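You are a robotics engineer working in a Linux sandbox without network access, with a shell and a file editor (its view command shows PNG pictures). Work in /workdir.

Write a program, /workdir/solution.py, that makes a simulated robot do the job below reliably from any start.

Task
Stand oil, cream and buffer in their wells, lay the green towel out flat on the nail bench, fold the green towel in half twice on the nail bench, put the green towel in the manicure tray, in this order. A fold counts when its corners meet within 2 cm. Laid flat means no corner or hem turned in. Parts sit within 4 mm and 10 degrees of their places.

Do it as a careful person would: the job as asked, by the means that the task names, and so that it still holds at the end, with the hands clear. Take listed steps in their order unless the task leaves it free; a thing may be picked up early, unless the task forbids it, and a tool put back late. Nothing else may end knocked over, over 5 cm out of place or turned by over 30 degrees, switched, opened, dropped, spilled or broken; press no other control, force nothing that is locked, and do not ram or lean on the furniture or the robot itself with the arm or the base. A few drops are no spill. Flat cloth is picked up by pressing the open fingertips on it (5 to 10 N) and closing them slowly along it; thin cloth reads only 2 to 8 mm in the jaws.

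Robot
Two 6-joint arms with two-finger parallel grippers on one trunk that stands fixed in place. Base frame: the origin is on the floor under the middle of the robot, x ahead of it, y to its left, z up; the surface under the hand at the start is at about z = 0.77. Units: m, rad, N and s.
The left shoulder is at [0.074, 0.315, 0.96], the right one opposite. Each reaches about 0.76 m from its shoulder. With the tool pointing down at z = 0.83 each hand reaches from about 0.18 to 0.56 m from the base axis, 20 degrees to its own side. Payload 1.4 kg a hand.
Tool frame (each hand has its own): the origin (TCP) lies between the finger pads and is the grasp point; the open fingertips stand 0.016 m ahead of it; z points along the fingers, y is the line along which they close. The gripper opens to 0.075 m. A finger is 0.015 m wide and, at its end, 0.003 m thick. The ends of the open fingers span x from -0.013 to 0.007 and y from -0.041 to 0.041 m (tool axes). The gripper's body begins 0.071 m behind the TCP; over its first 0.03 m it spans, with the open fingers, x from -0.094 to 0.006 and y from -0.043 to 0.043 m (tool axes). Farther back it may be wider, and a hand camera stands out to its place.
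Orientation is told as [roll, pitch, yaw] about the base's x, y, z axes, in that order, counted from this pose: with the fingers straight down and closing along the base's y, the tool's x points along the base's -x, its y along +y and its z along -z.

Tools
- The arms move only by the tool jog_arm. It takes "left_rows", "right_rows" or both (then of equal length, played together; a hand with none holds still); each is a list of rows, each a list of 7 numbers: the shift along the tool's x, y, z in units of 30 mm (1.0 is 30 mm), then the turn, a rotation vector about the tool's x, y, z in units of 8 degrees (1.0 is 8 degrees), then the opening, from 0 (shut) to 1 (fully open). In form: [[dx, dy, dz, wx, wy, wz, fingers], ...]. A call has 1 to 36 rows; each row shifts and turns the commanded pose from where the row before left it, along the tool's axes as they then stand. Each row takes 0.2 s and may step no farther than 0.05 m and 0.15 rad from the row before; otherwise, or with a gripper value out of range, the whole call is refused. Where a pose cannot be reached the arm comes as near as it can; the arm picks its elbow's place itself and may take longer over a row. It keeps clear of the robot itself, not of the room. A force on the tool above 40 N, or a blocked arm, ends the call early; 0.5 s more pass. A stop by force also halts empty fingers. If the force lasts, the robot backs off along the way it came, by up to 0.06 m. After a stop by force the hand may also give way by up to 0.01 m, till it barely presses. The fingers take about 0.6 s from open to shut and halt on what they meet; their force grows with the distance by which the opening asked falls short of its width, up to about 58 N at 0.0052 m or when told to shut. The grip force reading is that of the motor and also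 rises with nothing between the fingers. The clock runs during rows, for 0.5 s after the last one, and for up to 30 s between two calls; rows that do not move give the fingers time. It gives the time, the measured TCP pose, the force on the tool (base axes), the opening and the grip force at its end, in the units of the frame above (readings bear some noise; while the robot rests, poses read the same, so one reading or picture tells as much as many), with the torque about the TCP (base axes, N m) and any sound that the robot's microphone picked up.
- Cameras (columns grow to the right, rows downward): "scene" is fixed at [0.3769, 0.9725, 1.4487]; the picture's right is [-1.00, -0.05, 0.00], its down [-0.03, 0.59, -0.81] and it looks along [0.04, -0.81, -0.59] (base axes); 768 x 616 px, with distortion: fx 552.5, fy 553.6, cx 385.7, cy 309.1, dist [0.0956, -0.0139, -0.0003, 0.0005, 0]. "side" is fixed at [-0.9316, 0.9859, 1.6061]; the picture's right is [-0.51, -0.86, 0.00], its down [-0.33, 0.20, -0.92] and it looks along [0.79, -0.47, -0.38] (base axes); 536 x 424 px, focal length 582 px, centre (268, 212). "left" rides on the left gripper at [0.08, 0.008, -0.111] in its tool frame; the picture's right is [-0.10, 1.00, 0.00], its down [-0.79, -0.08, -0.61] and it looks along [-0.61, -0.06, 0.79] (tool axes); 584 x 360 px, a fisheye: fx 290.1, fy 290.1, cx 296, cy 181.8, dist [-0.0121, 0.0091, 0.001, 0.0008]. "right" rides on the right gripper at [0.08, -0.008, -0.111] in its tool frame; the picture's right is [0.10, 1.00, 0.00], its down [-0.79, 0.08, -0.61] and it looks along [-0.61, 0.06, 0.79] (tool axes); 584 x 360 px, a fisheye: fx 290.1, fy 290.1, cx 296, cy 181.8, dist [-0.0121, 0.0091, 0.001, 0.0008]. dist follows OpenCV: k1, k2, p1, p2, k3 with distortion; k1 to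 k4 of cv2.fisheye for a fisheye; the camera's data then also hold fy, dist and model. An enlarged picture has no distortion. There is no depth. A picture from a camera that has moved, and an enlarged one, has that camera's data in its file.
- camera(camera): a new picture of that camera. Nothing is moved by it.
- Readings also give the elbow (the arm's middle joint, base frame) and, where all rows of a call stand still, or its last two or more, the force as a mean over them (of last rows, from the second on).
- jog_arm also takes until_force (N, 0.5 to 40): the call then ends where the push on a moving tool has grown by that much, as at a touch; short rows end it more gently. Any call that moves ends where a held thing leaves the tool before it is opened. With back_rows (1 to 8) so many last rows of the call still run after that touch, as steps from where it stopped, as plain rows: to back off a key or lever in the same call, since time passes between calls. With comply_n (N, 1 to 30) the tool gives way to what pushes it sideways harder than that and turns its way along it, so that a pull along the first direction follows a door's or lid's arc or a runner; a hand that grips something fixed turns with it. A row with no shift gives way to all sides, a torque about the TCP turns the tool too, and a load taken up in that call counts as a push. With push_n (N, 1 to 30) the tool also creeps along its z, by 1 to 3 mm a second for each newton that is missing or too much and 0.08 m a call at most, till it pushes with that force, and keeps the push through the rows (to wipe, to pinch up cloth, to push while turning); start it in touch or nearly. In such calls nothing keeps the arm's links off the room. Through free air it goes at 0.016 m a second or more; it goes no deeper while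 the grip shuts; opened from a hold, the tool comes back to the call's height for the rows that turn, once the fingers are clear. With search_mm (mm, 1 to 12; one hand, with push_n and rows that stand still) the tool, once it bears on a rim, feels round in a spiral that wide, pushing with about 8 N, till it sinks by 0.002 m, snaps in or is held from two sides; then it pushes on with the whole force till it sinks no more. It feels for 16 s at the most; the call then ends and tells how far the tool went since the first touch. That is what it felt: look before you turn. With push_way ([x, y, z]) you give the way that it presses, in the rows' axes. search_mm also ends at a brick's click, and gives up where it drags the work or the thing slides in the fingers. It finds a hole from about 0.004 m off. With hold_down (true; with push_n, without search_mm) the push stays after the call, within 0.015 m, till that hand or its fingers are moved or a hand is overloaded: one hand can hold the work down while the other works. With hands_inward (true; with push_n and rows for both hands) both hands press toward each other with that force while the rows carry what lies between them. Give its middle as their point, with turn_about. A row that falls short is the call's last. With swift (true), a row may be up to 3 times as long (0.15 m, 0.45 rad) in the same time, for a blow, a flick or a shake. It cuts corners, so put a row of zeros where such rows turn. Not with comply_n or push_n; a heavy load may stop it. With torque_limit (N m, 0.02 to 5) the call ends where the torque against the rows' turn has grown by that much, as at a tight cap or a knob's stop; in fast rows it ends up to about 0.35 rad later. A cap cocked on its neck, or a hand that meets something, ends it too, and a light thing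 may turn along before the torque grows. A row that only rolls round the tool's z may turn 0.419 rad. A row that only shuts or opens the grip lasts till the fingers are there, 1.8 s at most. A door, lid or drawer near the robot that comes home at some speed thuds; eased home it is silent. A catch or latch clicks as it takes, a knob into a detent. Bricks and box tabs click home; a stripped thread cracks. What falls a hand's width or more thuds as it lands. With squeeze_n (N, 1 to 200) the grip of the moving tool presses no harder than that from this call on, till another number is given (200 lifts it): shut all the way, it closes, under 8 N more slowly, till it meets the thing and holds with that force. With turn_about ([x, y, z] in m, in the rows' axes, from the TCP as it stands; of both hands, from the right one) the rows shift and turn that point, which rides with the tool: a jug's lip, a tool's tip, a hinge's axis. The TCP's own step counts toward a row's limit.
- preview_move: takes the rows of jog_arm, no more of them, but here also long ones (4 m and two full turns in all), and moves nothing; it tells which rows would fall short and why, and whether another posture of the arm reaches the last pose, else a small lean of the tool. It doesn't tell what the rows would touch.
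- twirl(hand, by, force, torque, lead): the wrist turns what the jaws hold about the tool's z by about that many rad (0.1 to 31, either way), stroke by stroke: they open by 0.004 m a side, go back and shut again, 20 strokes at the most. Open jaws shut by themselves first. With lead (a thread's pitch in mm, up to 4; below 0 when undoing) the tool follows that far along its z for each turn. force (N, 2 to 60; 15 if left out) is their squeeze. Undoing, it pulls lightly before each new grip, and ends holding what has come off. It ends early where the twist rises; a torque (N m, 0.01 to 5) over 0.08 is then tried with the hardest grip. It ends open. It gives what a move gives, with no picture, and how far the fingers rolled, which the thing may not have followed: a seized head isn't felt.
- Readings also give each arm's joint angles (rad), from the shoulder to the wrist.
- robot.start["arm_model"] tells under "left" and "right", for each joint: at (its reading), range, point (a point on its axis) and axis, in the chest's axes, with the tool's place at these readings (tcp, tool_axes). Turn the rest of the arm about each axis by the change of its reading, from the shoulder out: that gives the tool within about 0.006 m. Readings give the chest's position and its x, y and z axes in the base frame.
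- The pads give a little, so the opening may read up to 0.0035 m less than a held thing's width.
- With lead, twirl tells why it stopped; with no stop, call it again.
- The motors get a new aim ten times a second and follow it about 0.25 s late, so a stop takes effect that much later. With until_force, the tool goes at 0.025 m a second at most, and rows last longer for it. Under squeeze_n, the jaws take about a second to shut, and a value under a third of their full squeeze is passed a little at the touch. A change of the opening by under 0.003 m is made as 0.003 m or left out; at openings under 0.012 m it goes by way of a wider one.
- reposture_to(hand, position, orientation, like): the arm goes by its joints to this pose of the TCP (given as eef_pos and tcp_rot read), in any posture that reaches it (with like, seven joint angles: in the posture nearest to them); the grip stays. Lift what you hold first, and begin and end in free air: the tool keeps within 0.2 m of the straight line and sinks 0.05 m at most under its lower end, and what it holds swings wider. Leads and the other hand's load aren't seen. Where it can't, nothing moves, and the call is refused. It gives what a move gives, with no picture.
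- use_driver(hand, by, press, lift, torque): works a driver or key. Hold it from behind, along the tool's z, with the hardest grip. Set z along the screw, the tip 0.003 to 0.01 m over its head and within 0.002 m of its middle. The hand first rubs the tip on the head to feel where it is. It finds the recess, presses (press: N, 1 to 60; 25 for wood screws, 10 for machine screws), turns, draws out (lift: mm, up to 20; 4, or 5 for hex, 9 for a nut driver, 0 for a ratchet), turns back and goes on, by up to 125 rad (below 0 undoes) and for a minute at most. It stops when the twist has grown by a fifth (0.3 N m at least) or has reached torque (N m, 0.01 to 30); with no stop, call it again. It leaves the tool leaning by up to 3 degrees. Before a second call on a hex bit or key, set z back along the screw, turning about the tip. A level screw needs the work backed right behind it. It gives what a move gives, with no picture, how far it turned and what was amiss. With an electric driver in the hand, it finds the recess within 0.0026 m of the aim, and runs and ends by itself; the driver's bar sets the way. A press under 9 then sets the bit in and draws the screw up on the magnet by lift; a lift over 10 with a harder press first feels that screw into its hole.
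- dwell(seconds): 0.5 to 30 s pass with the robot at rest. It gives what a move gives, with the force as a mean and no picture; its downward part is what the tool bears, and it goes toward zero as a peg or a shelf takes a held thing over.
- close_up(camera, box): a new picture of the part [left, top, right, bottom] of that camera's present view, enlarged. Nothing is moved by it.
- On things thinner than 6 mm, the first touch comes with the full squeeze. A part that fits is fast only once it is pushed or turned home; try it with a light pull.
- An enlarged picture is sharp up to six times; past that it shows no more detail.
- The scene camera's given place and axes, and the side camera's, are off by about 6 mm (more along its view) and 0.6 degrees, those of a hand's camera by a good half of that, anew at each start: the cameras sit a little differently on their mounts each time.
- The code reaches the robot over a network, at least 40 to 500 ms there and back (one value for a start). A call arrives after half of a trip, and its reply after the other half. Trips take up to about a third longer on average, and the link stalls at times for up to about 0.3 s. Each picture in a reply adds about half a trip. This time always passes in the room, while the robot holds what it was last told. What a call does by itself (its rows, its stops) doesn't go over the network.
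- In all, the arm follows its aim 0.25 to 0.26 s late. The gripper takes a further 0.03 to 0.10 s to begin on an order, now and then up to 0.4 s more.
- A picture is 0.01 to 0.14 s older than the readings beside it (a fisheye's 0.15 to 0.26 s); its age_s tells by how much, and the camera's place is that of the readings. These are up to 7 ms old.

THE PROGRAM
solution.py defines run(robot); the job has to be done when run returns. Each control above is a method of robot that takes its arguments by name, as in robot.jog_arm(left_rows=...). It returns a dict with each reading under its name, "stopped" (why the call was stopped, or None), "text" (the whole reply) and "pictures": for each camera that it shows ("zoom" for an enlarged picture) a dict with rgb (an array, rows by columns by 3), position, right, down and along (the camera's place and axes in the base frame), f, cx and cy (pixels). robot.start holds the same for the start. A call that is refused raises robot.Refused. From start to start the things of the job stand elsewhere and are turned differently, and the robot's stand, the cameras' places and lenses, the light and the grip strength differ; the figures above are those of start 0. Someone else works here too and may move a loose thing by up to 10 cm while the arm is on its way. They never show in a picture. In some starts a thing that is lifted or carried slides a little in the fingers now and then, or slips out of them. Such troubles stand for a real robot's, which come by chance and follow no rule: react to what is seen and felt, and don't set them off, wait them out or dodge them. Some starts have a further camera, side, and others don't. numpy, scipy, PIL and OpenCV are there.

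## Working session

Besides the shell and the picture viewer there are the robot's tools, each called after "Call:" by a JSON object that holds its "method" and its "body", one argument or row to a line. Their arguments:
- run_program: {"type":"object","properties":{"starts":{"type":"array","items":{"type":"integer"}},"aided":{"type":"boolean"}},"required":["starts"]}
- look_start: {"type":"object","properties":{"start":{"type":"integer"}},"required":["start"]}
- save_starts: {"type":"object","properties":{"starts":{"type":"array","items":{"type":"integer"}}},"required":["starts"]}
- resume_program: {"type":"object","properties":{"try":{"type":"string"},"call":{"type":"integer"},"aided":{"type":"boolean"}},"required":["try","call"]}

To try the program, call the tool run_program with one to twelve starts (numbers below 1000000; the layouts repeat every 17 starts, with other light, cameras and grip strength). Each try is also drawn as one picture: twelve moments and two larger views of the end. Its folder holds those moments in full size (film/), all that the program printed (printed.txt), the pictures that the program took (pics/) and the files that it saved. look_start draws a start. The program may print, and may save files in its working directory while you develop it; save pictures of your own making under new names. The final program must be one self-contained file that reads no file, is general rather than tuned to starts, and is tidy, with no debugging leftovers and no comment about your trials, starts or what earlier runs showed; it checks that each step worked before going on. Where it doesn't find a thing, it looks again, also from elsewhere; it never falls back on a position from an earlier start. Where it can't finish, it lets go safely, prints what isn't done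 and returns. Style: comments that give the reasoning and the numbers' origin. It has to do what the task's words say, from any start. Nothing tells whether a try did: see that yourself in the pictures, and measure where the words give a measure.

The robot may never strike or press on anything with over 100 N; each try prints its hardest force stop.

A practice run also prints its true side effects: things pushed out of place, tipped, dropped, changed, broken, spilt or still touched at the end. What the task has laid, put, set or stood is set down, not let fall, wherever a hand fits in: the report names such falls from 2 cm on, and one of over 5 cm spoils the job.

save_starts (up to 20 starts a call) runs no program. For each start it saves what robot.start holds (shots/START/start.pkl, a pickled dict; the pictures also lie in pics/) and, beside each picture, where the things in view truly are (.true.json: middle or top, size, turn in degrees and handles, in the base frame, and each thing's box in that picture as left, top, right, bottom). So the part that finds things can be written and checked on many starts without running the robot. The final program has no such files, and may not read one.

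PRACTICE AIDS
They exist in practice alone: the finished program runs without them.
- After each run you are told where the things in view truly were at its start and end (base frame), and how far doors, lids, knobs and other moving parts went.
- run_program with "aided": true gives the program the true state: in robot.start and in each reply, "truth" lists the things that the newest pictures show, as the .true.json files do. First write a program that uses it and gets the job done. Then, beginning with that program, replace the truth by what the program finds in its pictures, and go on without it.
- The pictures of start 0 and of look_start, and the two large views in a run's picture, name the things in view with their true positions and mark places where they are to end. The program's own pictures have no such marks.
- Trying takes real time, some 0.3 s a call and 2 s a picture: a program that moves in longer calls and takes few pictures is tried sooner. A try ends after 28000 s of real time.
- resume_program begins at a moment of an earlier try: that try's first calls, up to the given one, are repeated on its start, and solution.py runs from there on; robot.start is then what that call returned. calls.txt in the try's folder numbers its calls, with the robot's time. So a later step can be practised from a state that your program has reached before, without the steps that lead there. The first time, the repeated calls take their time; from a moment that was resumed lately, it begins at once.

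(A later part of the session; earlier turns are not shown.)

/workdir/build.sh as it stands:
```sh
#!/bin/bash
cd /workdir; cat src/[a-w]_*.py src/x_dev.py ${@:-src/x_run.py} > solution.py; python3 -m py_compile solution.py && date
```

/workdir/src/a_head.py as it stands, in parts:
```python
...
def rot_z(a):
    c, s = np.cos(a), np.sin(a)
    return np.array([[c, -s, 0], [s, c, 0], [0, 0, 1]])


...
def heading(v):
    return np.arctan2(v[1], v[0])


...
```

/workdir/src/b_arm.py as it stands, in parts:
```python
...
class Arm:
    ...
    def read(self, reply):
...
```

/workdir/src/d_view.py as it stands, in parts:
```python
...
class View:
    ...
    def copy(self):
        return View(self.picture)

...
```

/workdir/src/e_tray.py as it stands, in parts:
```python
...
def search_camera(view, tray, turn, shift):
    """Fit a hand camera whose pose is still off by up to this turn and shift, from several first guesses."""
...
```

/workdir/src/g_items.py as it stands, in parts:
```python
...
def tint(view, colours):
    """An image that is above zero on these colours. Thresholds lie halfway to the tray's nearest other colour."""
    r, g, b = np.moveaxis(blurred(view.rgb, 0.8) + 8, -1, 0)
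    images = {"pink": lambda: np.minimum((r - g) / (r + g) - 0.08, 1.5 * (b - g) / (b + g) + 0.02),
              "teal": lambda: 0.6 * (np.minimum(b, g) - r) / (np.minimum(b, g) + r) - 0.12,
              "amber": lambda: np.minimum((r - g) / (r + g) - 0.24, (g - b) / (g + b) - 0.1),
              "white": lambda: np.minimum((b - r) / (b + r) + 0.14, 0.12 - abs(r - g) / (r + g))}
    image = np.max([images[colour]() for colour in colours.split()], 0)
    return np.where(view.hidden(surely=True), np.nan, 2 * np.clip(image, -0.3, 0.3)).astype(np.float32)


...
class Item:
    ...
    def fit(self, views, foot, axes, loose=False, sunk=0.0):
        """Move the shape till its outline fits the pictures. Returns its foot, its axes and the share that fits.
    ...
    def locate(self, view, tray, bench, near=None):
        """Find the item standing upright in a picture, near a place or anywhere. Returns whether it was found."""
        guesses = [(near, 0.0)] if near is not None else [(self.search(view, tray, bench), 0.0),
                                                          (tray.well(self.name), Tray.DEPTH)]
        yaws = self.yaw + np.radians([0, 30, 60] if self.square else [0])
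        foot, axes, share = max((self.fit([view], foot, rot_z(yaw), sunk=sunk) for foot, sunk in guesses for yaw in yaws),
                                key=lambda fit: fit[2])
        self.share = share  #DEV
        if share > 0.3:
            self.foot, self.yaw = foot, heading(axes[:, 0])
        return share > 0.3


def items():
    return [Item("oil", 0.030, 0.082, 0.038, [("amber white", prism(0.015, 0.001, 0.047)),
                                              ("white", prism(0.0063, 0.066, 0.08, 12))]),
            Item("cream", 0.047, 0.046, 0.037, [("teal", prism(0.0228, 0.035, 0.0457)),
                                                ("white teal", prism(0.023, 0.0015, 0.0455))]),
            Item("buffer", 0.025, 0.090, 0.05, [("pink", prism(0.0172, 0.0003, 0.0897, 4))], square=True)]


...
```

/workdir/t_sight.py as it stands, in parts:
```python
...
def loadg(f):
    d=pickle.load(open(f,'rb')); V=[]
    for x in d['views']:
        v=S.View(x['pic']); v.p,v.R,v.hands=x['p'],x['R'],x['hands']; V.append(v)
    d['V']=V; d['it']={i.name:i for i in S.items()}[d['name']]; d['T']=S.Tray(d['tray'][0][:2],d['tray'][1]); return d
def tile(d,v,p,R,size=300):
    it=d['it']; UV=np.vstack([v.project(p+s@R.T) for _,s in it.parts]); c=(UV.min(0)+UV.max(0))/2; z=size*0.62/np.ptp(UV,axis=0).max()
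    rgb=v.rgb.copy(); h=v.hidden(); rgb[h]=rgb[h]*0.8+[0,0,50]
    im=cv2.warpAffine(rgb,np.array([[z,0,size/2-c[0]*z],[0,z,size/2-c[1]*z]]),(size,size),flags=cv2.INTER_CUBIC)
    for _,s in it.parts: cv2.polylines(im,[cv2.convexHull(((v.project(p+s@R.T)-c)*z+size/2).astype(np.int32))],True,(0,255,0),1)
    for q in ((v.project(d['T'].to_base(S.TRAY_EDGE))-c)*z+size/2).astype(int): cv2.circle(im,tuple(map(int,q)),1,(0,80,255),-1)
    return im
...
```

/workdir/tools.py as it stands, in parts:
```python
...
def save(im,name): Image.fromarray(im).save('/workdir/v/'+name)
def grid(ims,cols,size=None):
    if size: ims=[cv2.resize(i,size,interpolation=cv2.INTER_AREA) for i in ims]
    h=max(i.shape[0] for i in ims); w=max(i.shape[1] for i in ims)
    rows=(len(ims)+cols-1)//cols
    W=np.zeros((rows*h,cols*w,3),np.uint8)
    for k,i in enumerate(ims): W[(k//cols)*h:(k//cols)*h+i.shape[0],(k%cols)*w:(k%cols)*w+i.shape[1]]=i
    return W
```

```bash
cd /workdir && cat src/h_cloth.py src/i_pinch.py src/x_dev.py src/x_run.py; cat t_s2.py t_loc.py lg.py sv.py showsn.py tools.py
```

```text
# -------------------------------------------------------------------------------------- seeing the towel

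LONG, SHORT = 0.40, 0.27    # the towel's sides, measured in pictures of it lying flat
CLOTH_Z = BENCH_Z + 0.003   # the top of one layer


def greenness(view):
    """Above zero on the towel. Its green exceeds its red by 6 to 25 %; on wood, white and grey it does not."""
    r, g, b = np.moveaxis(blurred(view.rgb, 0.8), -1, 0)
    return np.minimum((g - r) / (g + r + 20), (g - b) / (g + b + 20) + 0.02) - 0.02


class Cloth:
    """The towel's outline from above, as far as some pictures show it."""

    plan = Plan((0.12, -0.72), (0.9, 0.66), 0.0015)

    def __init__(self, views, z=CLOTH_Z):
        # Each spot is taken from the nearest camera that sees it.
        nearest, green = np.full(self.plan.shape, np.inf), np.full(self.plan.shape, np.nan)
        for view in views:
            image = self.plan.draw(view, np.where(view.hidden(), np.float32("nan"), greenness(view)), z, np.nan)
            away = np.where(np.isnan(image), np.inf, np.linalg.norm(self.plan.xy - view.p[:2], axis=-1))
            green, nearest = np.where(away < nearest, image, green), np.minimum(away, nearest)
        self.views, self.z, self.unseen = views, z, np.isnan(green)
        green = ndimage.binary_opening(green > 0, iterations=1)
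        # A finger may cut the towel in two in the picture, so pieces count as one across narrow hidden strips.
        near = ndimage.distance_transform_edt(~green) < 0.03 / self.plan.step
        labels, count = ndimage.label(green | (near & self.unseen))
        sizes = np.bincount(labels[green], minlength=count + 1)
        self.mask = ndimage.binary_fill_holes(green & (labels == np.argmax(sizes)))
        self.area = self.mask.sum() * self.plan.step ** 2
        self.inside = ndimage.distance_transform_edt(self.mask) * self.plan.step
        bare = ndimage.binary_dilation(~self.mask & ~self.unseen, iterations=2)
        self.outline = self.plan.xy[self.mask & bare & (self.inside < 1.1 * self.plan.step)]

    def extreme(self, direction, near=None, within=1.0):
        """The outline's farthest point in a direction, of those within some distance of a place."""
        points = self.outline
        if near is not None:
            points = points[np.linalg.norm(points - near, axis=1) < within]
        if len(points) < 20:
            raise Lost("the towel is not where it was expected")
        reach = points @ unit(direction)
        return points[reach > reach.max() - 0.001].mean(0)

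    def rectangle(self):
        """The corners of the least rectangle round the towel: near left, near right, far right, far left."""
        if len(self.outline) < 20:
            raise Lost("the towel is not in sight")
        box = cv2.boxPoints(cv2.minAreaRect((self.outline * 1000).astype(np.float32))) / 1000
        box = box[np.argsort([heading(c - box.mean(0)) for c in box])]
        return np.roll(box, -np.argmax(box @ [-1, 1]), axis=0)

    def shortfall(self, corners):
        """How far the bare bench reaches into a rectangle, at the worst place."""
        depth = np.full(self.plan.shape, np.inf)
        for a, b in zip(corners, np.roll(corners, -1, axis=0)):
            depth = np.minimum(depth, (self.plan.xy - a) @ way(heading(b - a) + np.pi / 2))
        return depth[~self.mask & ~self.unseen].max()

    def hem(self, start, direction):
        """How sharp a line, as a hem lying on the towel makes one, runs from a place in about this direction."""
        shade = np.log(blurred(self.views[0].rgb[..., 1], 0.6) + 10)
        along, across = np.arange(0.015, 0.09, 0.0015)[:, None, None], np.arange(-0.012, 0.012, 0.001)[:, None]
        best = 0.0
        for angle in heading(direction) + np.radians(np.arange(-16, 17, 1.5)):
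            xy = start + along * way(angle) + across * way(angle + np.pi / 2)
            patch = sample(shade, self.views[0].project(np.dstack([xy, np.full(xy.shape[:2], self.z + 0.002)])))
            patch[self.plan.value(self.inside, xy) < 0.004] = np.nan
            ridge = 2 * patch[:, 3:-3] - patch[:, :-6] - patch[:, 6:]
            best = max(best, abs(np.median(np.nan_to_num(ridge), axis=0)).max())
        return best


# ------------------------------------------------------------------------------------- handling the towel

class Hands:
    """The moves that the work on the towel is made of. Places are those of the fingertips."""

    EMPTY = 0.0012      # shut on nothing the jaws read 0; each layer of towel adds 1.8 mm
    MOST_LEAN = 0.75    # rad: with the tips on the bench, more lean would bring the camera within 2 cm of it
    PRESS = 0.014       # the arm gives about 2 mm to a newton, so this much lag is the 5 to 10 N a pinch needs
    OPENING = 0.048     # the towel is too stiff to buckle between fingers much closer than this

    def __init__(self, rig, bench):
        self.rig, self.bench = rig, bench
        self.holding = {}   # for each arm that holds the towel: how much of its length the pinch has taken up

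    @staticmethod
    def pose(tip, R):
        return np.asarray(tip) - R @ TIP, R

    def survey(self, places, z=CLOTH_Z, yaw=None):
        """Look at a place on the bench with each of these arms, from 0.3 m above it."""
        goals = {}
        for arm, xy in places.items():
            arm.grip, goals[arm] = 1.0, arm.view_of(xy, arm.outward(xy) if yaw is None else yaw)
        self.rig.travel(goals, rest=2)
        return Cloth([self.rig.look(arm) for arm in goals], z)

    def grasp(self, arm, cloth, point, opening, yaws, margin=0.007):
        """The place and axes for a pinch as near to a point as both fingertips still stand on the towel."""
        around = point + Plan((-0.06, -0.06), (0.06, 0.06), 0.001).xy.reshape(-1, 2)
        best = None
        for rank, yaw in enumerate(yaws):
            tips = [around + k * way(yaw + np.pi / 2) * (opening / 2 + 0.002) for k in (-1, 0, 1)]
            inside = np.min([np.minimum(cloth.plan.value(cloth.inside, xy), xy[:, 0] - self.bench.edge - 0.004)
                             for xy in tips], 0)
            far = np.linalg.norm(around - point, axis=1) + (inside < margin)
            xy = around[np.argmin(far)]
            leans = [arm.least_lean(at(xy, z), yaw, most=self.MOST_LEAN) for z in (BENCH_Z, BENCH_Z + 0.08)]
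            if far.min() < 1 and None not in leans:
                cost = far.min() + 0.02 * max(leans) + 0.002 * rank
                if best is None or cost < best[0]:
                    best = cost, xy, aim(yaw, max(leans))
        if best is None:
            raise Lost("the %s hand finds no pinch there" % arm.name)
        return best[1:]

    def pinch(self, cloth, wanted):
        """Pinch up the towel at corners.

        wanted gives for each arm the corner, the way it points, the way the towel will be stretched from it, and
        the yaws to choose from, best first.
        """
        rig = self.rig
        for attempt in range(3):
            opening = self.OPENING + 0.01 * attempt
            todo = {arm: want for arm, want in wanted.items() if arm not in self.holding}
            above = {}
            for arm, (corner, _, _, yaws) in todo.items():
                xy, R = self.grasp(arm, cloth, corner, opening, yaws)
                arm.grip, above[arm] = opening / 0.075, self.pose(at(xy, BENCH_Z + 0.06), R)
            rig.travel(above, height=0 if attempt else 0.93, rest=2)
            plans, taken = {}, {}
            for arm, (corner, pointing, chord, yaws) in todo.items():
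                near = Cloth([rig.look(arm)])
                corner = near.extreme(pointing, corner, 0.06)
                xy, R = self.grasp(arm, near, corner, opening, yaws)
                # The finger on the towel's side stays put and the other one sweeps the corner toward it.
                sweep = R[:2, 1] * np.dot(R[:2, 1], chord) * opening / 2
                plans[arm], taken[arm] = (xy, R, sweep * SWEEP), np.dot(xy + sweep - corner, chord)
                log(' corner', arm.name, mm(corner), 'true off', mm(off_corner(corner)), 'pinch off', mm(xy - corner), 'taken', mm(taken[arm]))
            self.holding.update({arm: taken[arm] for arm in self.take(plans)})
            if all(arm in self.holding for arm in wanted):
                return
        raise Lost("the towel does not come up in the fingers")

    def take(self, plans, press=PRESS, z=CLOTH_Z):
        """Press the open fingertips on the towel, shut them slowly and lift a little. Returns the arms that hold it.

        plans gives for each arm the place, the tool's axes, and how far the hand moves while it shuts.
        """
        rig = self.rig
        poses = lambda height: {arm: self.pose(at(xy, z + height), R) for arm, (xy, R, _) in plans.items()}
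        rig.move(poses(0.015), speed=0.12)
        rig.settle(poses(0.015), 0.003, 2)
        self.press(poses(0), press)
        for a in plans: log(' press', a.name, mm(a.tip() - at(plans[a][0], BENCH_Z)), a.force, 'lean %.0f yaw %.0f open %.0f' % (np.degrees(a.lean()), np.degrees(a.yaw()), a.gap * 1000))
        commands, grips = {}, {}
        for arm, (_, _, sweep) in plans.items():
            p, R = arm.pose()
            step = arm.solve(p + at(sweep, 0), R) - arm.q
            commands[arm] = [arm.command + step * t for t in np.linspace(0, 1, 13)[1:]]
            grips[arm] = np.linspace(arm.grip, 0.05, 13)[1:]
        rig.play(commands, grips) if SWEEP else rig.fingers({arm: 0.0 for arm in plans}, rows=6)
        for _ in range(3):
            if not rig.fingers({arm: 0.0 for arm in plans}):
                break
        for a in plans: log(' shut', a.name, mm(a.tip() - at(plans[a][0], BENCH_Z)), mm(a.gap), snap(rig, 'shut', a))
        rig.move({arm: self.pose(arm.tip() + [0, 0, 0.03], R) for arm, (_, R, _) in plans.items()}, speed=0.1)
        log(' took', [(a.name, mm(a.gap)) for a in plans], tw())
        return [arm for arm in plans if arm.gap > self.EMPTY]

    def press(self, poses, lag):
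        """Go down until each tool trails its command by this much, wherever the surface turns out to be."""
        paths = {arm: [arm.solve(p + [0, 0, z], R) for z in np.linspace(0.011, -lag, 6)] for arm, (p, R) in poses.items()}
        self.rig.follow(paths, free=False)
        depth = {arm: lag for arm in poses}
        for _ in range(3):
            more = {}
            for arm, (p, R) in poses.items():
                missing = lag - (arm.pose()[0][2] - (p[2] - depth[arm]))
                if missing > 0.003:
                    step = arm.solve(p - [0, 0, depth[arm] + missing], R) - arm.solve(p - [0, 0, depth[arm]], R)
                    more[arm], depth[arm] = [arm.command + step] * 2, depth[arm] + missing
            if not more or self.rig.play(more):
                return

    def carry(self, routes, speed=0.2, rest=1):
        """Move the fingertips through places, each given with the yaw wanted there (None: the arm's own line)."""
        goals = {}
        for arm, route in routes.items():
            goals[arm], p0, yaw0, lean0 = [], arm.tip(), arm.yaw(), arm.lean()
            for leg, (p1, yaw1) in enumerate(route):
                yaw1 = yaw0 + wrap((arm.outward(p1) if yaw1 is None else yaw1) - yaw0)
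                for t in np.linspace(0, 1, 7)[1:]:
                    tip = p0 + t * (np.asarray(p1) - p0)
                    R = arm.tool_at(tip, yaw0 + t * (yaw1 - yaw0), lean0 * (1 - t) * (leg == 0))
                    goals[arm].append(self.pose(tip, R))
                p0, yaw0 = np.asarray(p1), yaw1
        stopped = self.rig.move(goals, speed=speed, rest=rest)
        if any(arm.gap < self.EMPTY for arm in self.holding):
            raise Lost("the towel slipped from the fingers")
        if stopped:
            raise Lost("a move with the towel was stopped")

    def sweep(self, length, stations, speed=0.15, rest=1):
        """Carry a hem or chord of this length, stretched across between the hands, through places (u, h)."""
        shift = (self.holding[self.rig.right] - self.holding[self.rig.left]) / 2
        half = (length - sum(self.holding.values())) / 2
        self.carry({arm: [(self.bench.place(u, shift + arm.side * half, h), 0.0) for u, h in stations]
                    for arm in self.rig.arms}, speed, rest)

    def release(self, *arms):
        """Open the fingers, the inner one staying where it is, and lift them clear."""
        rig, commands, grips = self.rig, {}, {}
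        for arm in arms:
            p, R = arm.pose()
            step = arm.solve(p + R[:, 1] * R[1, 1] * arm.side * self.OPENING / 2, R) - arm.q
            commands[arm] = arm.lead([arm.q + step * t for t in np.linspace(0, 1, 6)[1:]])
            grips[arm] = np.linspace(0, self.OPENING / 0.075, 6)[1:]
            self.holding.pop(arm, None)
        if not rig.play(commands, grips) is None:
            rig.fingers({arm: self.OPENING / 0.075 for arm in arms})
        rig.move({arm: rig.raised(arm, *arm.pose(), arm.pose()[0][2] + 0.06) for arm in arms}, speed=0.15)

    def put_down(self):
        """Lower whatever is still held onto the middle of the bench and let go."""
        self.holding = {arm: 0.0 for arm in self.rig.arms if self.EMPTY < arm.gap < 0.03 and arm.grip < 0.1}
        arms = list(self.holding)
        if len(arms) == 1:
            self.rig.park(self.rig.other(arms[0]))
        try:
            if arms:
                self.carry({arm: [(self.bench.place(0.14, 0.12 * arm.side, 0.03), None)] for arm in arms})
        except Lost:
            pass    # it is being let go anyway
        if arms:
            self.release(*arms)

# ---- development only
import pickle, time, os
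np.set_printoptions(precision=4,suppress=True,linewidth=200)
RIG=[None]; LOG=[]; T0=time.time(); D=np.radians
def log(*a):
    r=RIG[0]
    with open('log.txt','a') as f: print('%6.1f %4d #%d'%(r.reply.get('time',0) if r else 0,time.time()-T0,r.robot.n if r else 0),*a,file=f)
def mm(v): return np.round(np.asarray(v)*1000,1)
def true(name,rig=None):
    for t in (rig or RIG[0]).robot.truth:
        if t['name']==name and 'top' not in t: return t
def keep(name,obj): pickle.dump(obj,open(name+'.pkl','wb'))
def cal_state(rig): return [(a.offset,a.shift,a.mount_turn,a.mount_shift) for a in rig.arms],rig.scene_turn,rig.scene_shift
def set_cal(rig,st):
    for a,s in zip(rig.arms,st[0]): a.offset,a.shift,a.mount_turn,a.mount_shift=s
    rig.scene_turn,rig.scene_shift=st[1:]
class Rec:
    """counts calls, keeps the truth and the readings"""
    def __init__(s,robot,start=None,n=0):
        s.r=robot; s.start=start or robot.start; s.n=n; s.Refused=robot.Refused; s.truth=robot.start.get('truth',[]); s.rows=[]
    def __getattr__(s,name):
        f=getattr(s.r,name)
        def call(**k):
            r=f(**k); s.n+=1
            if r.get('truth'):
                new={(t['name'],'top' in t) for t in r['truth']}
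                s.truth=list(r['truth'])+[t for t in s.truth if (t['name'],'top' in t) not in new]
            return r
        return call
def sid(robot):
    p=np.array(robot.start['pictures']['scene']['position']); return '%s'%('_'.join('%.4f'%v for v in p))
def checkpoint(rig,tag,**extra):
    st={k:v for k,v in rig.robot.start.items()}
    keep('ck_'+tag,dict(start=st,n=rig.robot.n,cal=cal_state(rig),cmd=[(a.command,a.grip) for a in rig.arms],**extra)); log('checkpoint',tag)
def resumed(robot,path):
    d=pickle.load(open(path,'rb')); rig=RIG[0]=Rig(Rec(robot,d['start'],d['n'])); set_cal(rig,d['cal'])
    now=robot.start if 'left_eef_pos' in robot.start else rig.robot.dwell(seconds=0.5)
    rig.take(now)
    for a,c in zip(rig.arms,d['cmd']):
        a.command,a.grip=c if c[0] is not None else (a.q+a.SAG,c[1])
    return rig,d
def variant(name):
    k=0
    while True:
        try: os.close(os.open('/workdir/cache/var_%s_%d'%(name,k),os.O_CREAT|os.O_EXCL)); return k
        except FileExistsError: k+=1
def dev_setup(rig):
    """calibrate, or take it from the cache of this very start (development only)"""
    key='/workdir/cache/c_%s.pkl'%sid(rig.robot)
    if os.path.exists(key):
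        st,tp,ty,bd,fence=pickle.load(open(key,'rb')); set_cal(rig,st); log('cached'); tray=Tray(tp[:2],ty)
        bench=Bench.__new__(Bench); bench.__dict__.update(bd); bench.extractor=Solid.__new__(Solid); bench.extractor.__dict__.update(bd['extractor'])
        for a in rig.arms: a.fence=fence
    else:
        tray,views=calibrate(rig); bench=Bench(views,tray)
        for a in rig.arms: a.fence[1]=bench.mirror_end
        data=pickle.dumps((cal_state(rig),tray.p,tray.yaw,dict(bench.__dict__,extractor=bench.extractor.__dict__),rig.left.fence)); open(key,'wb').write(data)
    T=true('manicure tray'); top=[t for t in rig.robot.truth if t['name']=='nail bench']
    if T and top:
        turn=wrap(tray.yaw-D(T['yaw'])); GAUGE[:]=[rot_z(turn),tray.p-rot_z(turn)@at(T['centre'][:2],tray.p[2])]
        top=gauge(top[0]['top'])
        log('bench edge',mm(bench.edge-top[0]+0.215),'middle',mm(bench.middle-top[1]),'mirror',mm(bench.mirror_end-top[1]-0.26),'gauge %.1f'%np.degrees(turn))
    return tray,bench
GAUGE=[np.eye(3),np.zeros(3)]
def gauge(p): return np.asarray(p)@GAUGE[0].T+GAUGE[1]
def off_corner(xy): return np.linalg.norm(corners()[:,:2]-xy,axis=1).min() if true('green towel') else -1
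_look=Rig.look
def look(self,arm=None,at_points=None):
    import sys
    return keepview(_look(self,arm,at_points),TAG.pop() if TAG else sys._getframe(1).f_code.co_name.strip('<>'))
Rig.look=look; TAG=[]
def corners(rig=None): return gauge(true('green towel',rig)['own_corners'])
def tw():
    t=true('green towel')
    return (str(np.round(corners()*1000-[0,0,770]).astype(int).tolist())+' open %.2f top %.3f'%(t['lies_open'],t['top_z'])+str({k:v for k,v in t.items() if k not in('name','centre','corners','top_z','own_corners','lies_open')} or '')) if t else ''
def keepview(v,tag):
    rig=RIG[0]; LOG.append(0)
    pickle.dump(dict(tag=tag,cam=v.arm.name if v.arm else 'scene',pic=v.picture,p=v.p,R=v.R,towel=true('green towel'),poses=[a.pose() for a in rig.arms],gaps=[a.gap for a in rig.arms],gauge=list(GAUGE)),open('s%03d_%s.pkl'%(len(LOG),tag),'wb')); return v
def snap(rig,tag,arm=None,pts=None):
    if SNAP: TAG.append(tag); rig.look(arm,pts)
    return ''
SNAP=True
def resume_any(robot,n,call=0):
    st=pickle.load(open('/workdir/shots/%d/start.pkl'%n,'rb')); rig=RIG[0]=Rig(Rec(robot,st,call)); rig.tray,rig.bench=dev_setup(rig)
    rig.take(rig.robot.dwell(seconds=0.5))
    for a in rig.arms: a.command=a.q+a.SAG; a.grip=0.0 if a.gap<0.016 else min(a.gap/0.075,1)
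    return rig

NAMES={'oil':'cuticle oil','cream':'hand cream','buffer':'nail buffer'}
def true_foot(item):
    t=true(NAMES[item.name]); return gauge(t['centre'])-[0,0,item.height/2] if t else None
def off_item(item):
    t=true(NAMES[item.name])
    if not t or item.foot is None: return None
    return list(mm(item.foot-true_foot(item)))+([round(np.degrees(wrap(item.yaw-heading(GAUGE[0][:,0])-D(t['yaw']),np.pi/2)),1)] if item.square else [])
def snap_item(rig,item,held):
    if not true(NAMES[item.name]): return ''
    snap(rig,'held',rig.left); p,R=rig.left.pose(); t=true(NAMES[item.name])
    return 'true-model %s %s'%(mm(true_foot(item)-p-R@held[0]),{k:v for k,v in t.items() if k not in('name','centre','size','box')})
SWEEP=1

def guarded(f):
    def run(robot):
        try: f(robot)
        except Trouble as t: log('TROUBLE',t); print('trouble',t)
        except Exception as e:
            import traceback; open('log.txt','a').write(traceback.format_exc()); print('CRASH',repr(e)[:150])
        log('end')
    return run

def keep_sight(item,views,foot,axes,tray):
    LOG.append(0); t=true(NAMES[item.name])
    keep('g%03d_%s'%(len(LOG),item.name),dict(name=item.name,views=[dict(pic=v.picture,p=v.p,R=v.R,hands=v.hands) for v in views],foot=foot,axes=axes,tray=(tray.p,tray.yaw),true=true_foot(item),t=t)); return ''

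@guarded
def run(robot):
    rig=RIG[0]=Rig(Rec(robot))
    tray,bench=dev_setup(rig)
    Stander(rig,tray,bench).run()
from t_sight import *
run=sys.argv[1]; ims=[]
for n in sys.argv[2].split(','):
    for name in ('oil','cream','buffer'):
        out=[]; fs=sorted(glob.glob(f'runs/{run}_start{n}/g*_{name}.pkl'))
        for f in fs[:5]:
            d=loadg(f); cs=[S.search_camera(v,d['T'],0.01 if k==0 else 0.004,0.003)[0] for k,v in enumerate(d['V'])]
            ax=S.rot_z(S.heading(d['axes'][:,0]))
            p,R,sh=d['it'].fit(d['V'],d['foot'],ax,loose=True); out.append('%.2f %s t%.1f'%(sh,S.mm(d['true']-p),np.degrees(np.arccos(R[2,2]))))
            if f==fs[0]: ims+=[tile(d,v,p,R) for v in d['V']]
        print(n,name,' | '.join(out))
save(grid(ims,6),'a.png')
from sv import *
import time
r=type('R',(),{})()
for n,f in ((0,'s010_track_tray'),(1,'s010_track_tray'),(1,'s014_track_tray'),(2,'s010_track_tray'),(10,'s010_track_tray')):
    v=load(f'runs/012_start{n}/{f}.pkl'); T=truth(n); t=T['manicure tray']; tray=S.Tray(t['centre'][:2],np.radians(t['yaw']))
    B=r; B.edge=T['nail bench_top']['top'][0]-0.215
    t0=time.time(); c=S.search_camera(v,tray,0.04,0.01)[0]; t1=time.time(); row=[]
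    for it in S.items():
        ok=it.locate(v,tray,B); row.append('%s %.2f %s %s'%(it.name,it.share,np.round((it.foot[:2]-T[S.NAMES[it.name]]['centre'][:2])*1e3,1) if ok else '-',S.mm(it.swell)))
    print(n,c,'%.1f %.1f'%(t1-t0,time.time()-t1),' | '.join(row))
import sys,re,glob
def short(l):
    l=re.sub(r'np\.(float|int)64\((.*?)\)',r'\2',l.rstrip()); l=re.sub(r'array\((.*?)\)',r'\1',l)
    if not FULL: l=re.sub(r'\[\[.*?\]\] ','',l)
    l=re.sub(r' +',' ',l); return l
FULL='-f' in sys.argv
a=[x for x in sys.argv[1:] if x!='-f']
pat=a[2] if len(a)>2 else '.'
for s in a[1].split(','):
  for f in sorted(glob.glob('runs/%s_start%s/log.txt'%(a[0],s))):
    print('==',f[5:-8])
    for l in open(f):
        if re.search(pat,l): l=short(l).split(' ',3 if l[0]==' ' else 2); print(l[1] if l[0]=='' else l[0],l[-1][:230])
import glob,pickle,numpy as np,cv2
from tools import *
import solution as S
def load(f):
    d=pickle.load(open(f,'rb')); v=S.View(d['pic']); v.p,v.R=d['p'],d['R']; v.hands=list(zip(d['poses'],d['gaps'])); v.d=d; return v
def top(v,low=(0.22,-0.42),high=(0.75,0.35),step=0.0015):
    plan=S.Plan(low,high,step); return plan,plan.draw(v,np.where(v.hidden()[...,None],0,v.rgb).astype(np.uint8),0.773)
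import sys,glob,pickle,cv2,numpy as np
from tools import *
def sheet(run,pat='*',cols=5,size=(400,330),name='sheet.png'):
    ims=[]
    for f in sorted(glob.glob(f'runs/{run}/s[0-9]*_{pat}.pkl')):
        d=pickle.load(open(f,'rb')); im=d['pic']['rgb']
        s=min(size[0]/im.shape[1],size[1]/im.shape[0]); im=cv2.resize(im,None,fx=s,fy=s,interpolation=cv2.INTER_AREA).copy()
        cv2.putText(im,f.split('/')[-1][:-4],(4,14),0,0.5,(255,255,0),1); ims.append(im)
    save(grid(ims,cols),name)
if __name__=='__main__': sheet(sys.argv[1],*(sys.argv[2:3]))
import json, pickle, numpy as np, cv2, glob, os
from PIL import Image
def loadpic(path):
    d=json.load(open(path[:-4]+'.json'))
    d={k:(np.array(v) if isinstance(v,list) else v) for k,v in d.items()}
    d['rgb']=np.array(Image.open(path).convert('RGB'))
    return d
def start(i): return pickle.load(open(f'/workdir/shots/{i}/start.pkl','rb'))
def truth(i):
    t=json.load(open(f'/workdir/shots/{i}/pics/000_scene.true.json'))['things']
    return tdict(t)
def tdict(t):
    o={}
    for th in t:
        o[th['name']+('_top' if 'top' in th else '')]=th
    return o
def proj(p,X):
    X=np.asarray(X,float); sh=X.shape[:-1]; X=X.reshape(-1,3)
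    R=np.array([p['right'],p['down'],p['along']]); c=(X-p['position'])@R.T
    m=p.get('model'); 
    if m=='fisheye':
        r=np.hypot(c[:,0],c[:,1]); th=np.arctan2(r,c[:,2]); k=p['dist']
        td=th*(1+k[0]*th**2+k[1]*th**4+k[2]*th**6+k[3]*th**8); x=c[:,0]/r*td; y=c[:,1]/r*td
    else:
        x=c[:,0]/c[:,2]; y=c[:,1]/c[:,2]
        if m=='radial':
            k=p['dist']; r2=x*x+y*y; g=1+k[0]*r2+k[1]*r2**2+k[4]*r2**3
            x,y=x*g+2*k[2]*x*y+k[3]*(r2+2*x*x), y*g+k[2]*(r2+2*y*y)+2*k[3]*x*y
    return np.stack([p['f']*x+p['cx'],p.get('fy',p['f'])*y+p['cy']],-1).reshape(sh+(2,))
def rectify(p,x0,x1,y0,y1,z,res):
    # picture as seen from the robot: up = +x, left = +y
    xs=np.arange(x1,x0,-res); ys=np.arange(y1,y0,-res)
    X,Y=np.meshgrid(xs,ys,indexing='ij')
    uv=proj(p,np.stack([X,Y,np.full_like(X,z)],-1)).astype(np.float32)
    return cv2.remap(p['rgb'],uv[...,0],uv[...,1],cv2.INTER_LINEAR)
def save(im,name): Image.fromarray(im).save('/workdir/v/'+name)
def grid(ims,cols,size=None):
    if size: ims=[cv2.resize(i,size,interpolation=cv2.INTER_AREA) for i in ims]
    h=max(i.shape[0] for i in ims); w=max(i.shape[1] for i in ims)
    rows=(len(ims)+cols-1)//cols
    W=np.zeros((rows*h,cols*w,3),np.uint8)
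    for k,i in enumerate(ims): W[(k//cols)*h:(k//cols)*h+i.shape[0],(k%cols)*w:(k%cols)*w+i.shape[1]]=i
    return W
```

```bash
cd /workdir && cat t_sight.py | head -30; sed -i 's/("amber white", prism(0.015, 0.001, 0.047))/("amber", prism(0.015, 0.001, 0.047))/' src/g_items.py && ./build.sh && python3 t_s2.py 013 0,1,2,10 && python3 t_loc.py
```

```text
from sv import *
import sys
def loadg(f):
    d=pickle.load(open(f,'rb')); V=[]
    for x in d['views']:
        v=S.View(x['pic']); v.p,v.R,v.hands=x['p'],x['R'],x['hands']; V.append(v)
    d['V']=V; d['it']={i.name:i for i in S.items()}[d['name']]; d['T']=S.Tray(d['tray'][0][:2],d['tray'][1]); return d
def tile(d,v,p,R,size=300):
    it=d['it']; UV=np.vstack([v.project(p+s@R.T) for _,s in it.parts]); c=(UV.min(0)+UV.max(0))/2; z=size*0.62/np.ptp(UV,axis=0).max()
    rgb=v.rgb.copy(); h=v.hidden(); rgb[h]=rgb[h]*0.8+[0,0,50]
    im=cv2.warpAffine(rgb,np.array([[z,0,size/2-c[0]*z],[0,z,size/2-c[1]*z]]),(size,size),flags=cv2.INTER_CUBIC)
    for _,s in it.parts: cv2.polylines(im,[cv2.convexHull(((v.project(p+s@R.T)-c)*z+size/2).astype(np.int32))],True,(0,255,0),1)
    for q in ((v.project(d['T'].to_base(S.TRAY_EDGE))-c)*z+size/2).astype(int): cv2.circle(im,tuple(map(int,q)),1,(0,80,255),-1)
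    return im
if __name__=='__main__':
    ims=[]
    for n in (0,1,2,10):
        for name in ('oil','cream','buffer'):
            d=loadg(sorted(glob.glob(f'runs/013_start{n}/g*_{name}.pkl'))[0]); p,R,sh=d['it'].fit(d['V'],d['foot'],d['axes'],loose=True)
            ims+=[tile(d,v,p,R) for v in d['V']]
    save(grid(ims,6),'a.png')
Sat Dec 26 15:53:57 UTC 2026
0 oil 0.29 [ 2.   1.3 -0.5] t0.1 | 0.39 [1.  1.8 0.7] t0.0
0 cream 0.29 [ 0.7  0.4 -0.4] t0.3
0 buffer 0.53 [ 0.8 -0.2 -0.4] t0.2 | 0.48 [-0.1 -0.3 -0.6] t0.5 | 0.51 [ 0.7 -0.3  0.4] t0.2 | 0.50 [ 0.5 -0.5 -1.1] t0.2 | 0.44 [-0.4 -0.4 -0.7] t0.5
1 oil 0.35 [-1.6  0.7 -1. ] t0.1
1 cream 0.43 [0.6 0.5 0.4] t0.1
1 buffer 0.42 [-2.4  0.9 -1. ] t0.5 | 0.56 [-0.2  1.8  0.3] t0.3 | 0.54 [-1.8  1.   0.1] t0.6 | 0.51 [-1.1  1.   0.7] t0.6 | 0.53 [-0.4  1.4  0.3] t0.3
2 oil 0.25 [-0.6 -1.  -1.2] t0.0 | 0.26 [-4.2 -2.6  0.4] t0.1 | 0.25 [-1.7 -1.2 -0.6] t0.1 | 0.23 [-0.7 -1.2 -0.9] t0.1 | 0.27 [-1.  -1.3 -0.7] t0.1
2 cream 0.37 [-0.2  0.1 -0.6] t0.1
2 buffer 0.54 [-0.1 -1.2 -0.3] t0.3 | 0.56 [ 0.6 -0.4  0.5] t0.5 | 0.54 [-0.2 -1.7  0.3] t0.3 | 0.56 [-0.7 -1.3  0.2] t0.6 | 0.55 [ 0.1 -1.9  0.4] t0.4
10 oil 0.20 [ 1.1  1.6 -2.1] t0.2 | 0.28 [ 0.2  1.3 -2. ] t0.2
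10 cream 0.26 [0.5 0.7 0.5] t0.2 | 0.24 [-0.3  1.7  0.2] t0.3 | 0.29 [0.1 1.3 0.1] t0.4
10 buffer 0.42 [ 0.7  1.2 -0.4] t0.2
0 485 0.2 1.4 oil 0.38 [ 0.4 -0.6] [0. 0. 0. 0.] | cream 0.88 [ 0.2 -1.5] [ 0.  0.  0. -0.] | buffer 0.90 [ 0.2 -0.4] [ 0.  0. -0.]
1 508 0.2 1.5 oil 0.31 [-0.5 -1.2] [ 0.  0. -0.  0.] | cream 0.77 [ 0.  -1.5] [0. 0. 0. 0.] | buffer 0.86 [-0.4 -1. ] [ 0.  0. -0.]
1 474 0.2 1.6 oil 0.51 [-162.9 -161.9] [-0.  -0.  -0.1 -0.1] | cream 0.79 [ 0.1 -1.6] [0. 0. 0. 0.] | buffer 0.81 [-0.4 -0.9] [ 0.  0. -0.]
2 481 0.4 1.5 oil 0.44 [-0.   1.6] [0. 0. 0. 0.] | cream 0.58 [-0.4  0.1] [ 0.  0. -0.  0.] | buffer 0.71 [-0.3 -0.4] [0. 0. 0.]
10 499 0.4 1.5 oil 0.44 [-1.7  0.6] [ 0.  0. -0.  0.] | cream 0.58 [-0.5  1.1] [ 0.  0.  0. -0.] | buffer 0.83 [-1.5  1.1] [ 0.  0. -0.]
```

```bash
cd /workdir && cat > t_oil.py <<'E'
from t_sight import *
ims=[]
for n in (0,1,2,10):
    d=loadg(sorted(glob.glob(f'runs/013_start{n}/g*_oil.pkl'))[0]); cs=[S.search_camera(v,d['T'],0.01 if k==0 else 0.004,0.003)[0] for k,v in enumerate(d['V'])]
    ax=S.rot_z(S.heading(d['axes'][:,0]))
    p,R,sh=d['it'].fit(d['V'],d['foot'],ax,loose=True)
    for v in d['V']:
        ims.append(tile(d,v,p,R,380))
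        t=S.tint(v,'amber'); v2=S.copy.copy(v); v2.rgb=np.dstack([np.clip(np.nan_to_num(t)*200+128,0,255)]*3).astype(np.uint8); ims.append(tile(d,v2,p,R,380))
save(grid(ims,4),'a.png')
E
python3 t_oil.py
```

```text
(no output)
```

View /workdir/v/a.png

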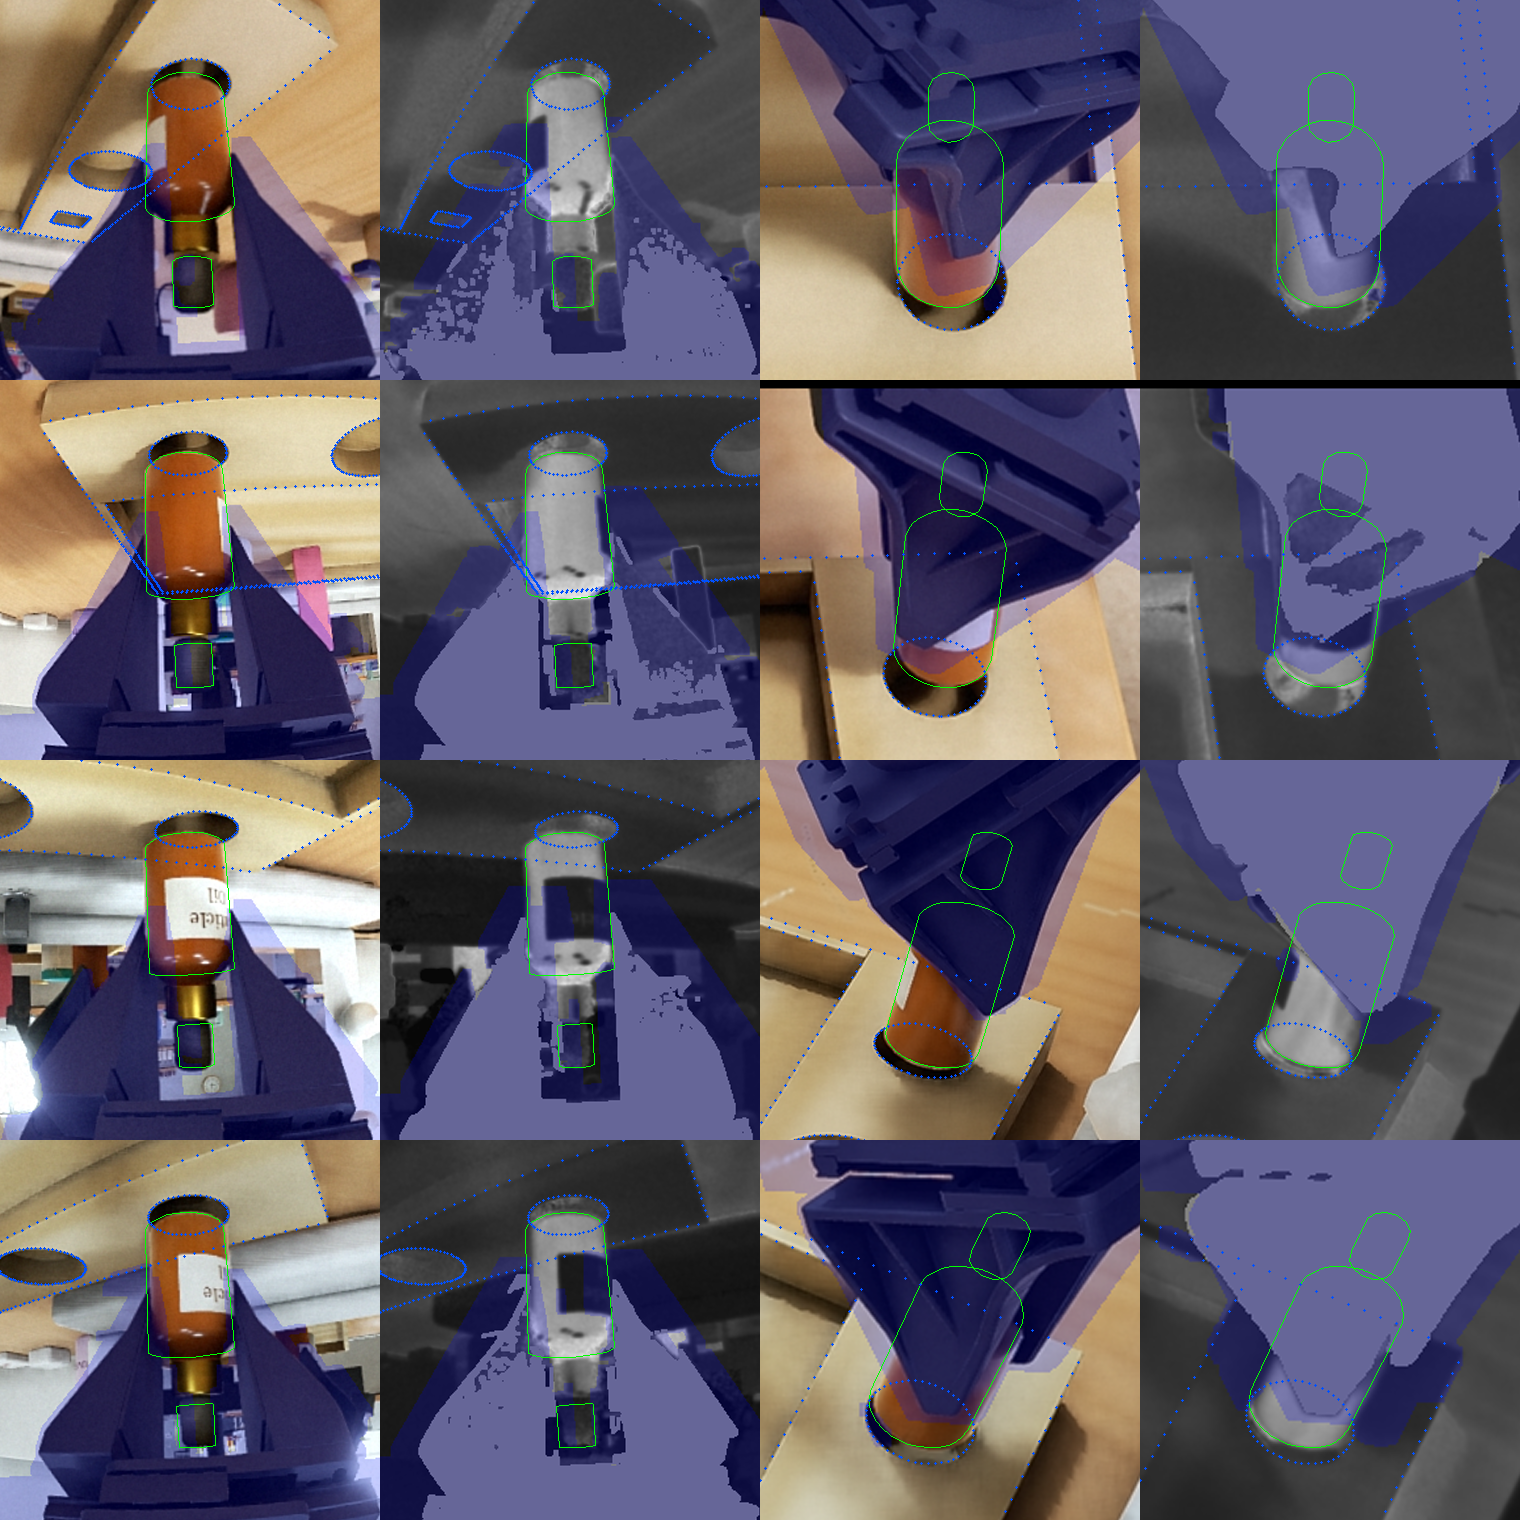

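```bash
cd /workdir && python3 - <<'E'
import re
s=open('src/g_items.py').read()
s=s.replace('''"amber": lambda: np.minimum((r - g) / (r + g) - 0.24, (g - b) / (g + b) - 0.1),''','''"amber": lambda: np.minimum((r - 1.55 * g) / (r + g + 60), (g - b) / (g + b) - 0.1),''')
open('src/g_items.py','w').write(s)
E
./build.sh && python3 t_s2.py 013 0,1,2,10 | grep oil && python3 t_loc.py; cat t_items.py
```

```text
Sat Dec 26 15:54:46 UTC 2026
0 oil 0.33 [ 1.9  1.3 -0.6] t0.1 | 0.38 [1.1 2.1 2.1] t0.0
1 oil 0.35 [-1.6  0.7 -1.1] t0.2
2 oil 0.25 [-0.6 -0.8 -1.3] t0.0 | 0.27 [-4.2 -2.5  0.3] t0.1 | 0.27 [-1.7 -1.  -0.8] t0.1 | 0.30 [-0.9 -1.   6.1] t0.1 | 0.27 [-0.9 -1.1 -0.9] t0.1
10 oil 0.26 [ 0.7  1.6 -2.3] t0.2 | 0.27 [-0.   1.2 -1.8] t0.2
0 485 0.2 1.5 oil 0.40 [ 0.1 -0.6] [0. 0. 0. 0.] | cream 0.88 [ 0.2 -1.5] [ 0.  0.  0. -0.] | buffer 0.90 [ 0.2 -0.4] [ 0.  0. -0.]
1 508 0.2 1.5 oil 0.35 [-0.6 -1.1] [0. 0. 0. 0.] | cream 0.77 [ 0.  -1.5] [0. 0. 0. 0.] | buffer 0.86 [-0.4 -1. ] [ 0.  0. -0.]
1 474 0.2 1.5 oil 0.53 [-162.9 -161.9] [-0.   0.  -0.1 -0.1] | cream 0.79 [ 0.1 -1.6] [0. 0. 0. 0.] | buffer 0.81 [-0.4 -0.9] [ 0.  0. -0.]
2 481 0.4 1.5 oil 0.47 [-0.2  1.6] [0. 0. 0. 0.] | cream 0.58 [-0.4  0.1] [ 0.  0. -0.  0.] | buffer 0.71 [-0.3 -0.4] [0. 0. 0.]
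10 499 0.4 1.5 oil 0.40 [-1.7  0.6] [0. 0. 0. 0.] | cream 0.58 [-0.5  1.1] [ 0.  0.  0. -0.] | buffer 0.83 [-1.5  1.1] [ 0.  0. -0.]
from rv import *
import time
ims=[]; E={}
for n in (0,1,3,10,11,14):
    rig,tray,V=views('009_start%d'%n,n,12); T=truth(n); B=S.Bench(V[4:12],tray); t=T['manicure tray']
    turn=S.wrap(tray.yaw-np.radians(t['yaw'])); G=lambda c:tray.p[:2]+S.rot_z(turn)[:2,:2]@(np.array(c[:2])-t['centre'][:2])
    for v in V[5:9]:
        if v.arm is None: S.fit_camera(v,tray)
        im=cv2.resize(v.rgb,None,fx=3,fy=3,interpolation=cv2.INTER_CUBIC); row=[]; UV=[]
        for it,k in zip(S.items(),('cuticle oil','hand cream','nail buffer')):
            ok=it.locate(v,tray,B); c=G(T[k]['centre'])
            row.append('%s %.2f %s %s'%(it.name,it.share,np.round((it.foot[:2]-c)*1e3,1) if ok else '-','%.1f'%np.degrees(S.wrap(it.yaw-turn-np.radians(T[k]['yaw']),np.pi/2)) if it.square and ok else ''))
            for _,sh in it.parts:
                uv=v.project((it.foot if ok else S.at(c,0.776))+sh@S.rot_z(it.yaw).T)*3+1; UV+=list(uv); cv2.polylines(im,[cv2.convexHull(uv.astype(np.int32))],True,(0,255,0) if ok else (255,0,0),1)
        print(n,v.name[4:-4],' | '.join(row))
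        UV=np.array(UV); c=(UV.min(0)+UV.max(0))/2; h=np.ptp(UV,axis=0).max()*0.55
        if v.arm is None: ims.append(cv2.warpAffine(im,np.array([[300/h,0,300-c[0]*300/h],[0,300/h,250-c[1]*300/h]]),(600,500),flags=cv2.INTER_AREA))
save(grid(ims,3),'a.png')
```

```bash
cd /workdir && sed -i 's/if share > 0.3:/if share > 0.25:/; s/return share > 0.3/return share > 0.25/' src/g_items.py && ./build.sh
```

```text
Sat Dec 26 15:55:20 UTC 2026
```

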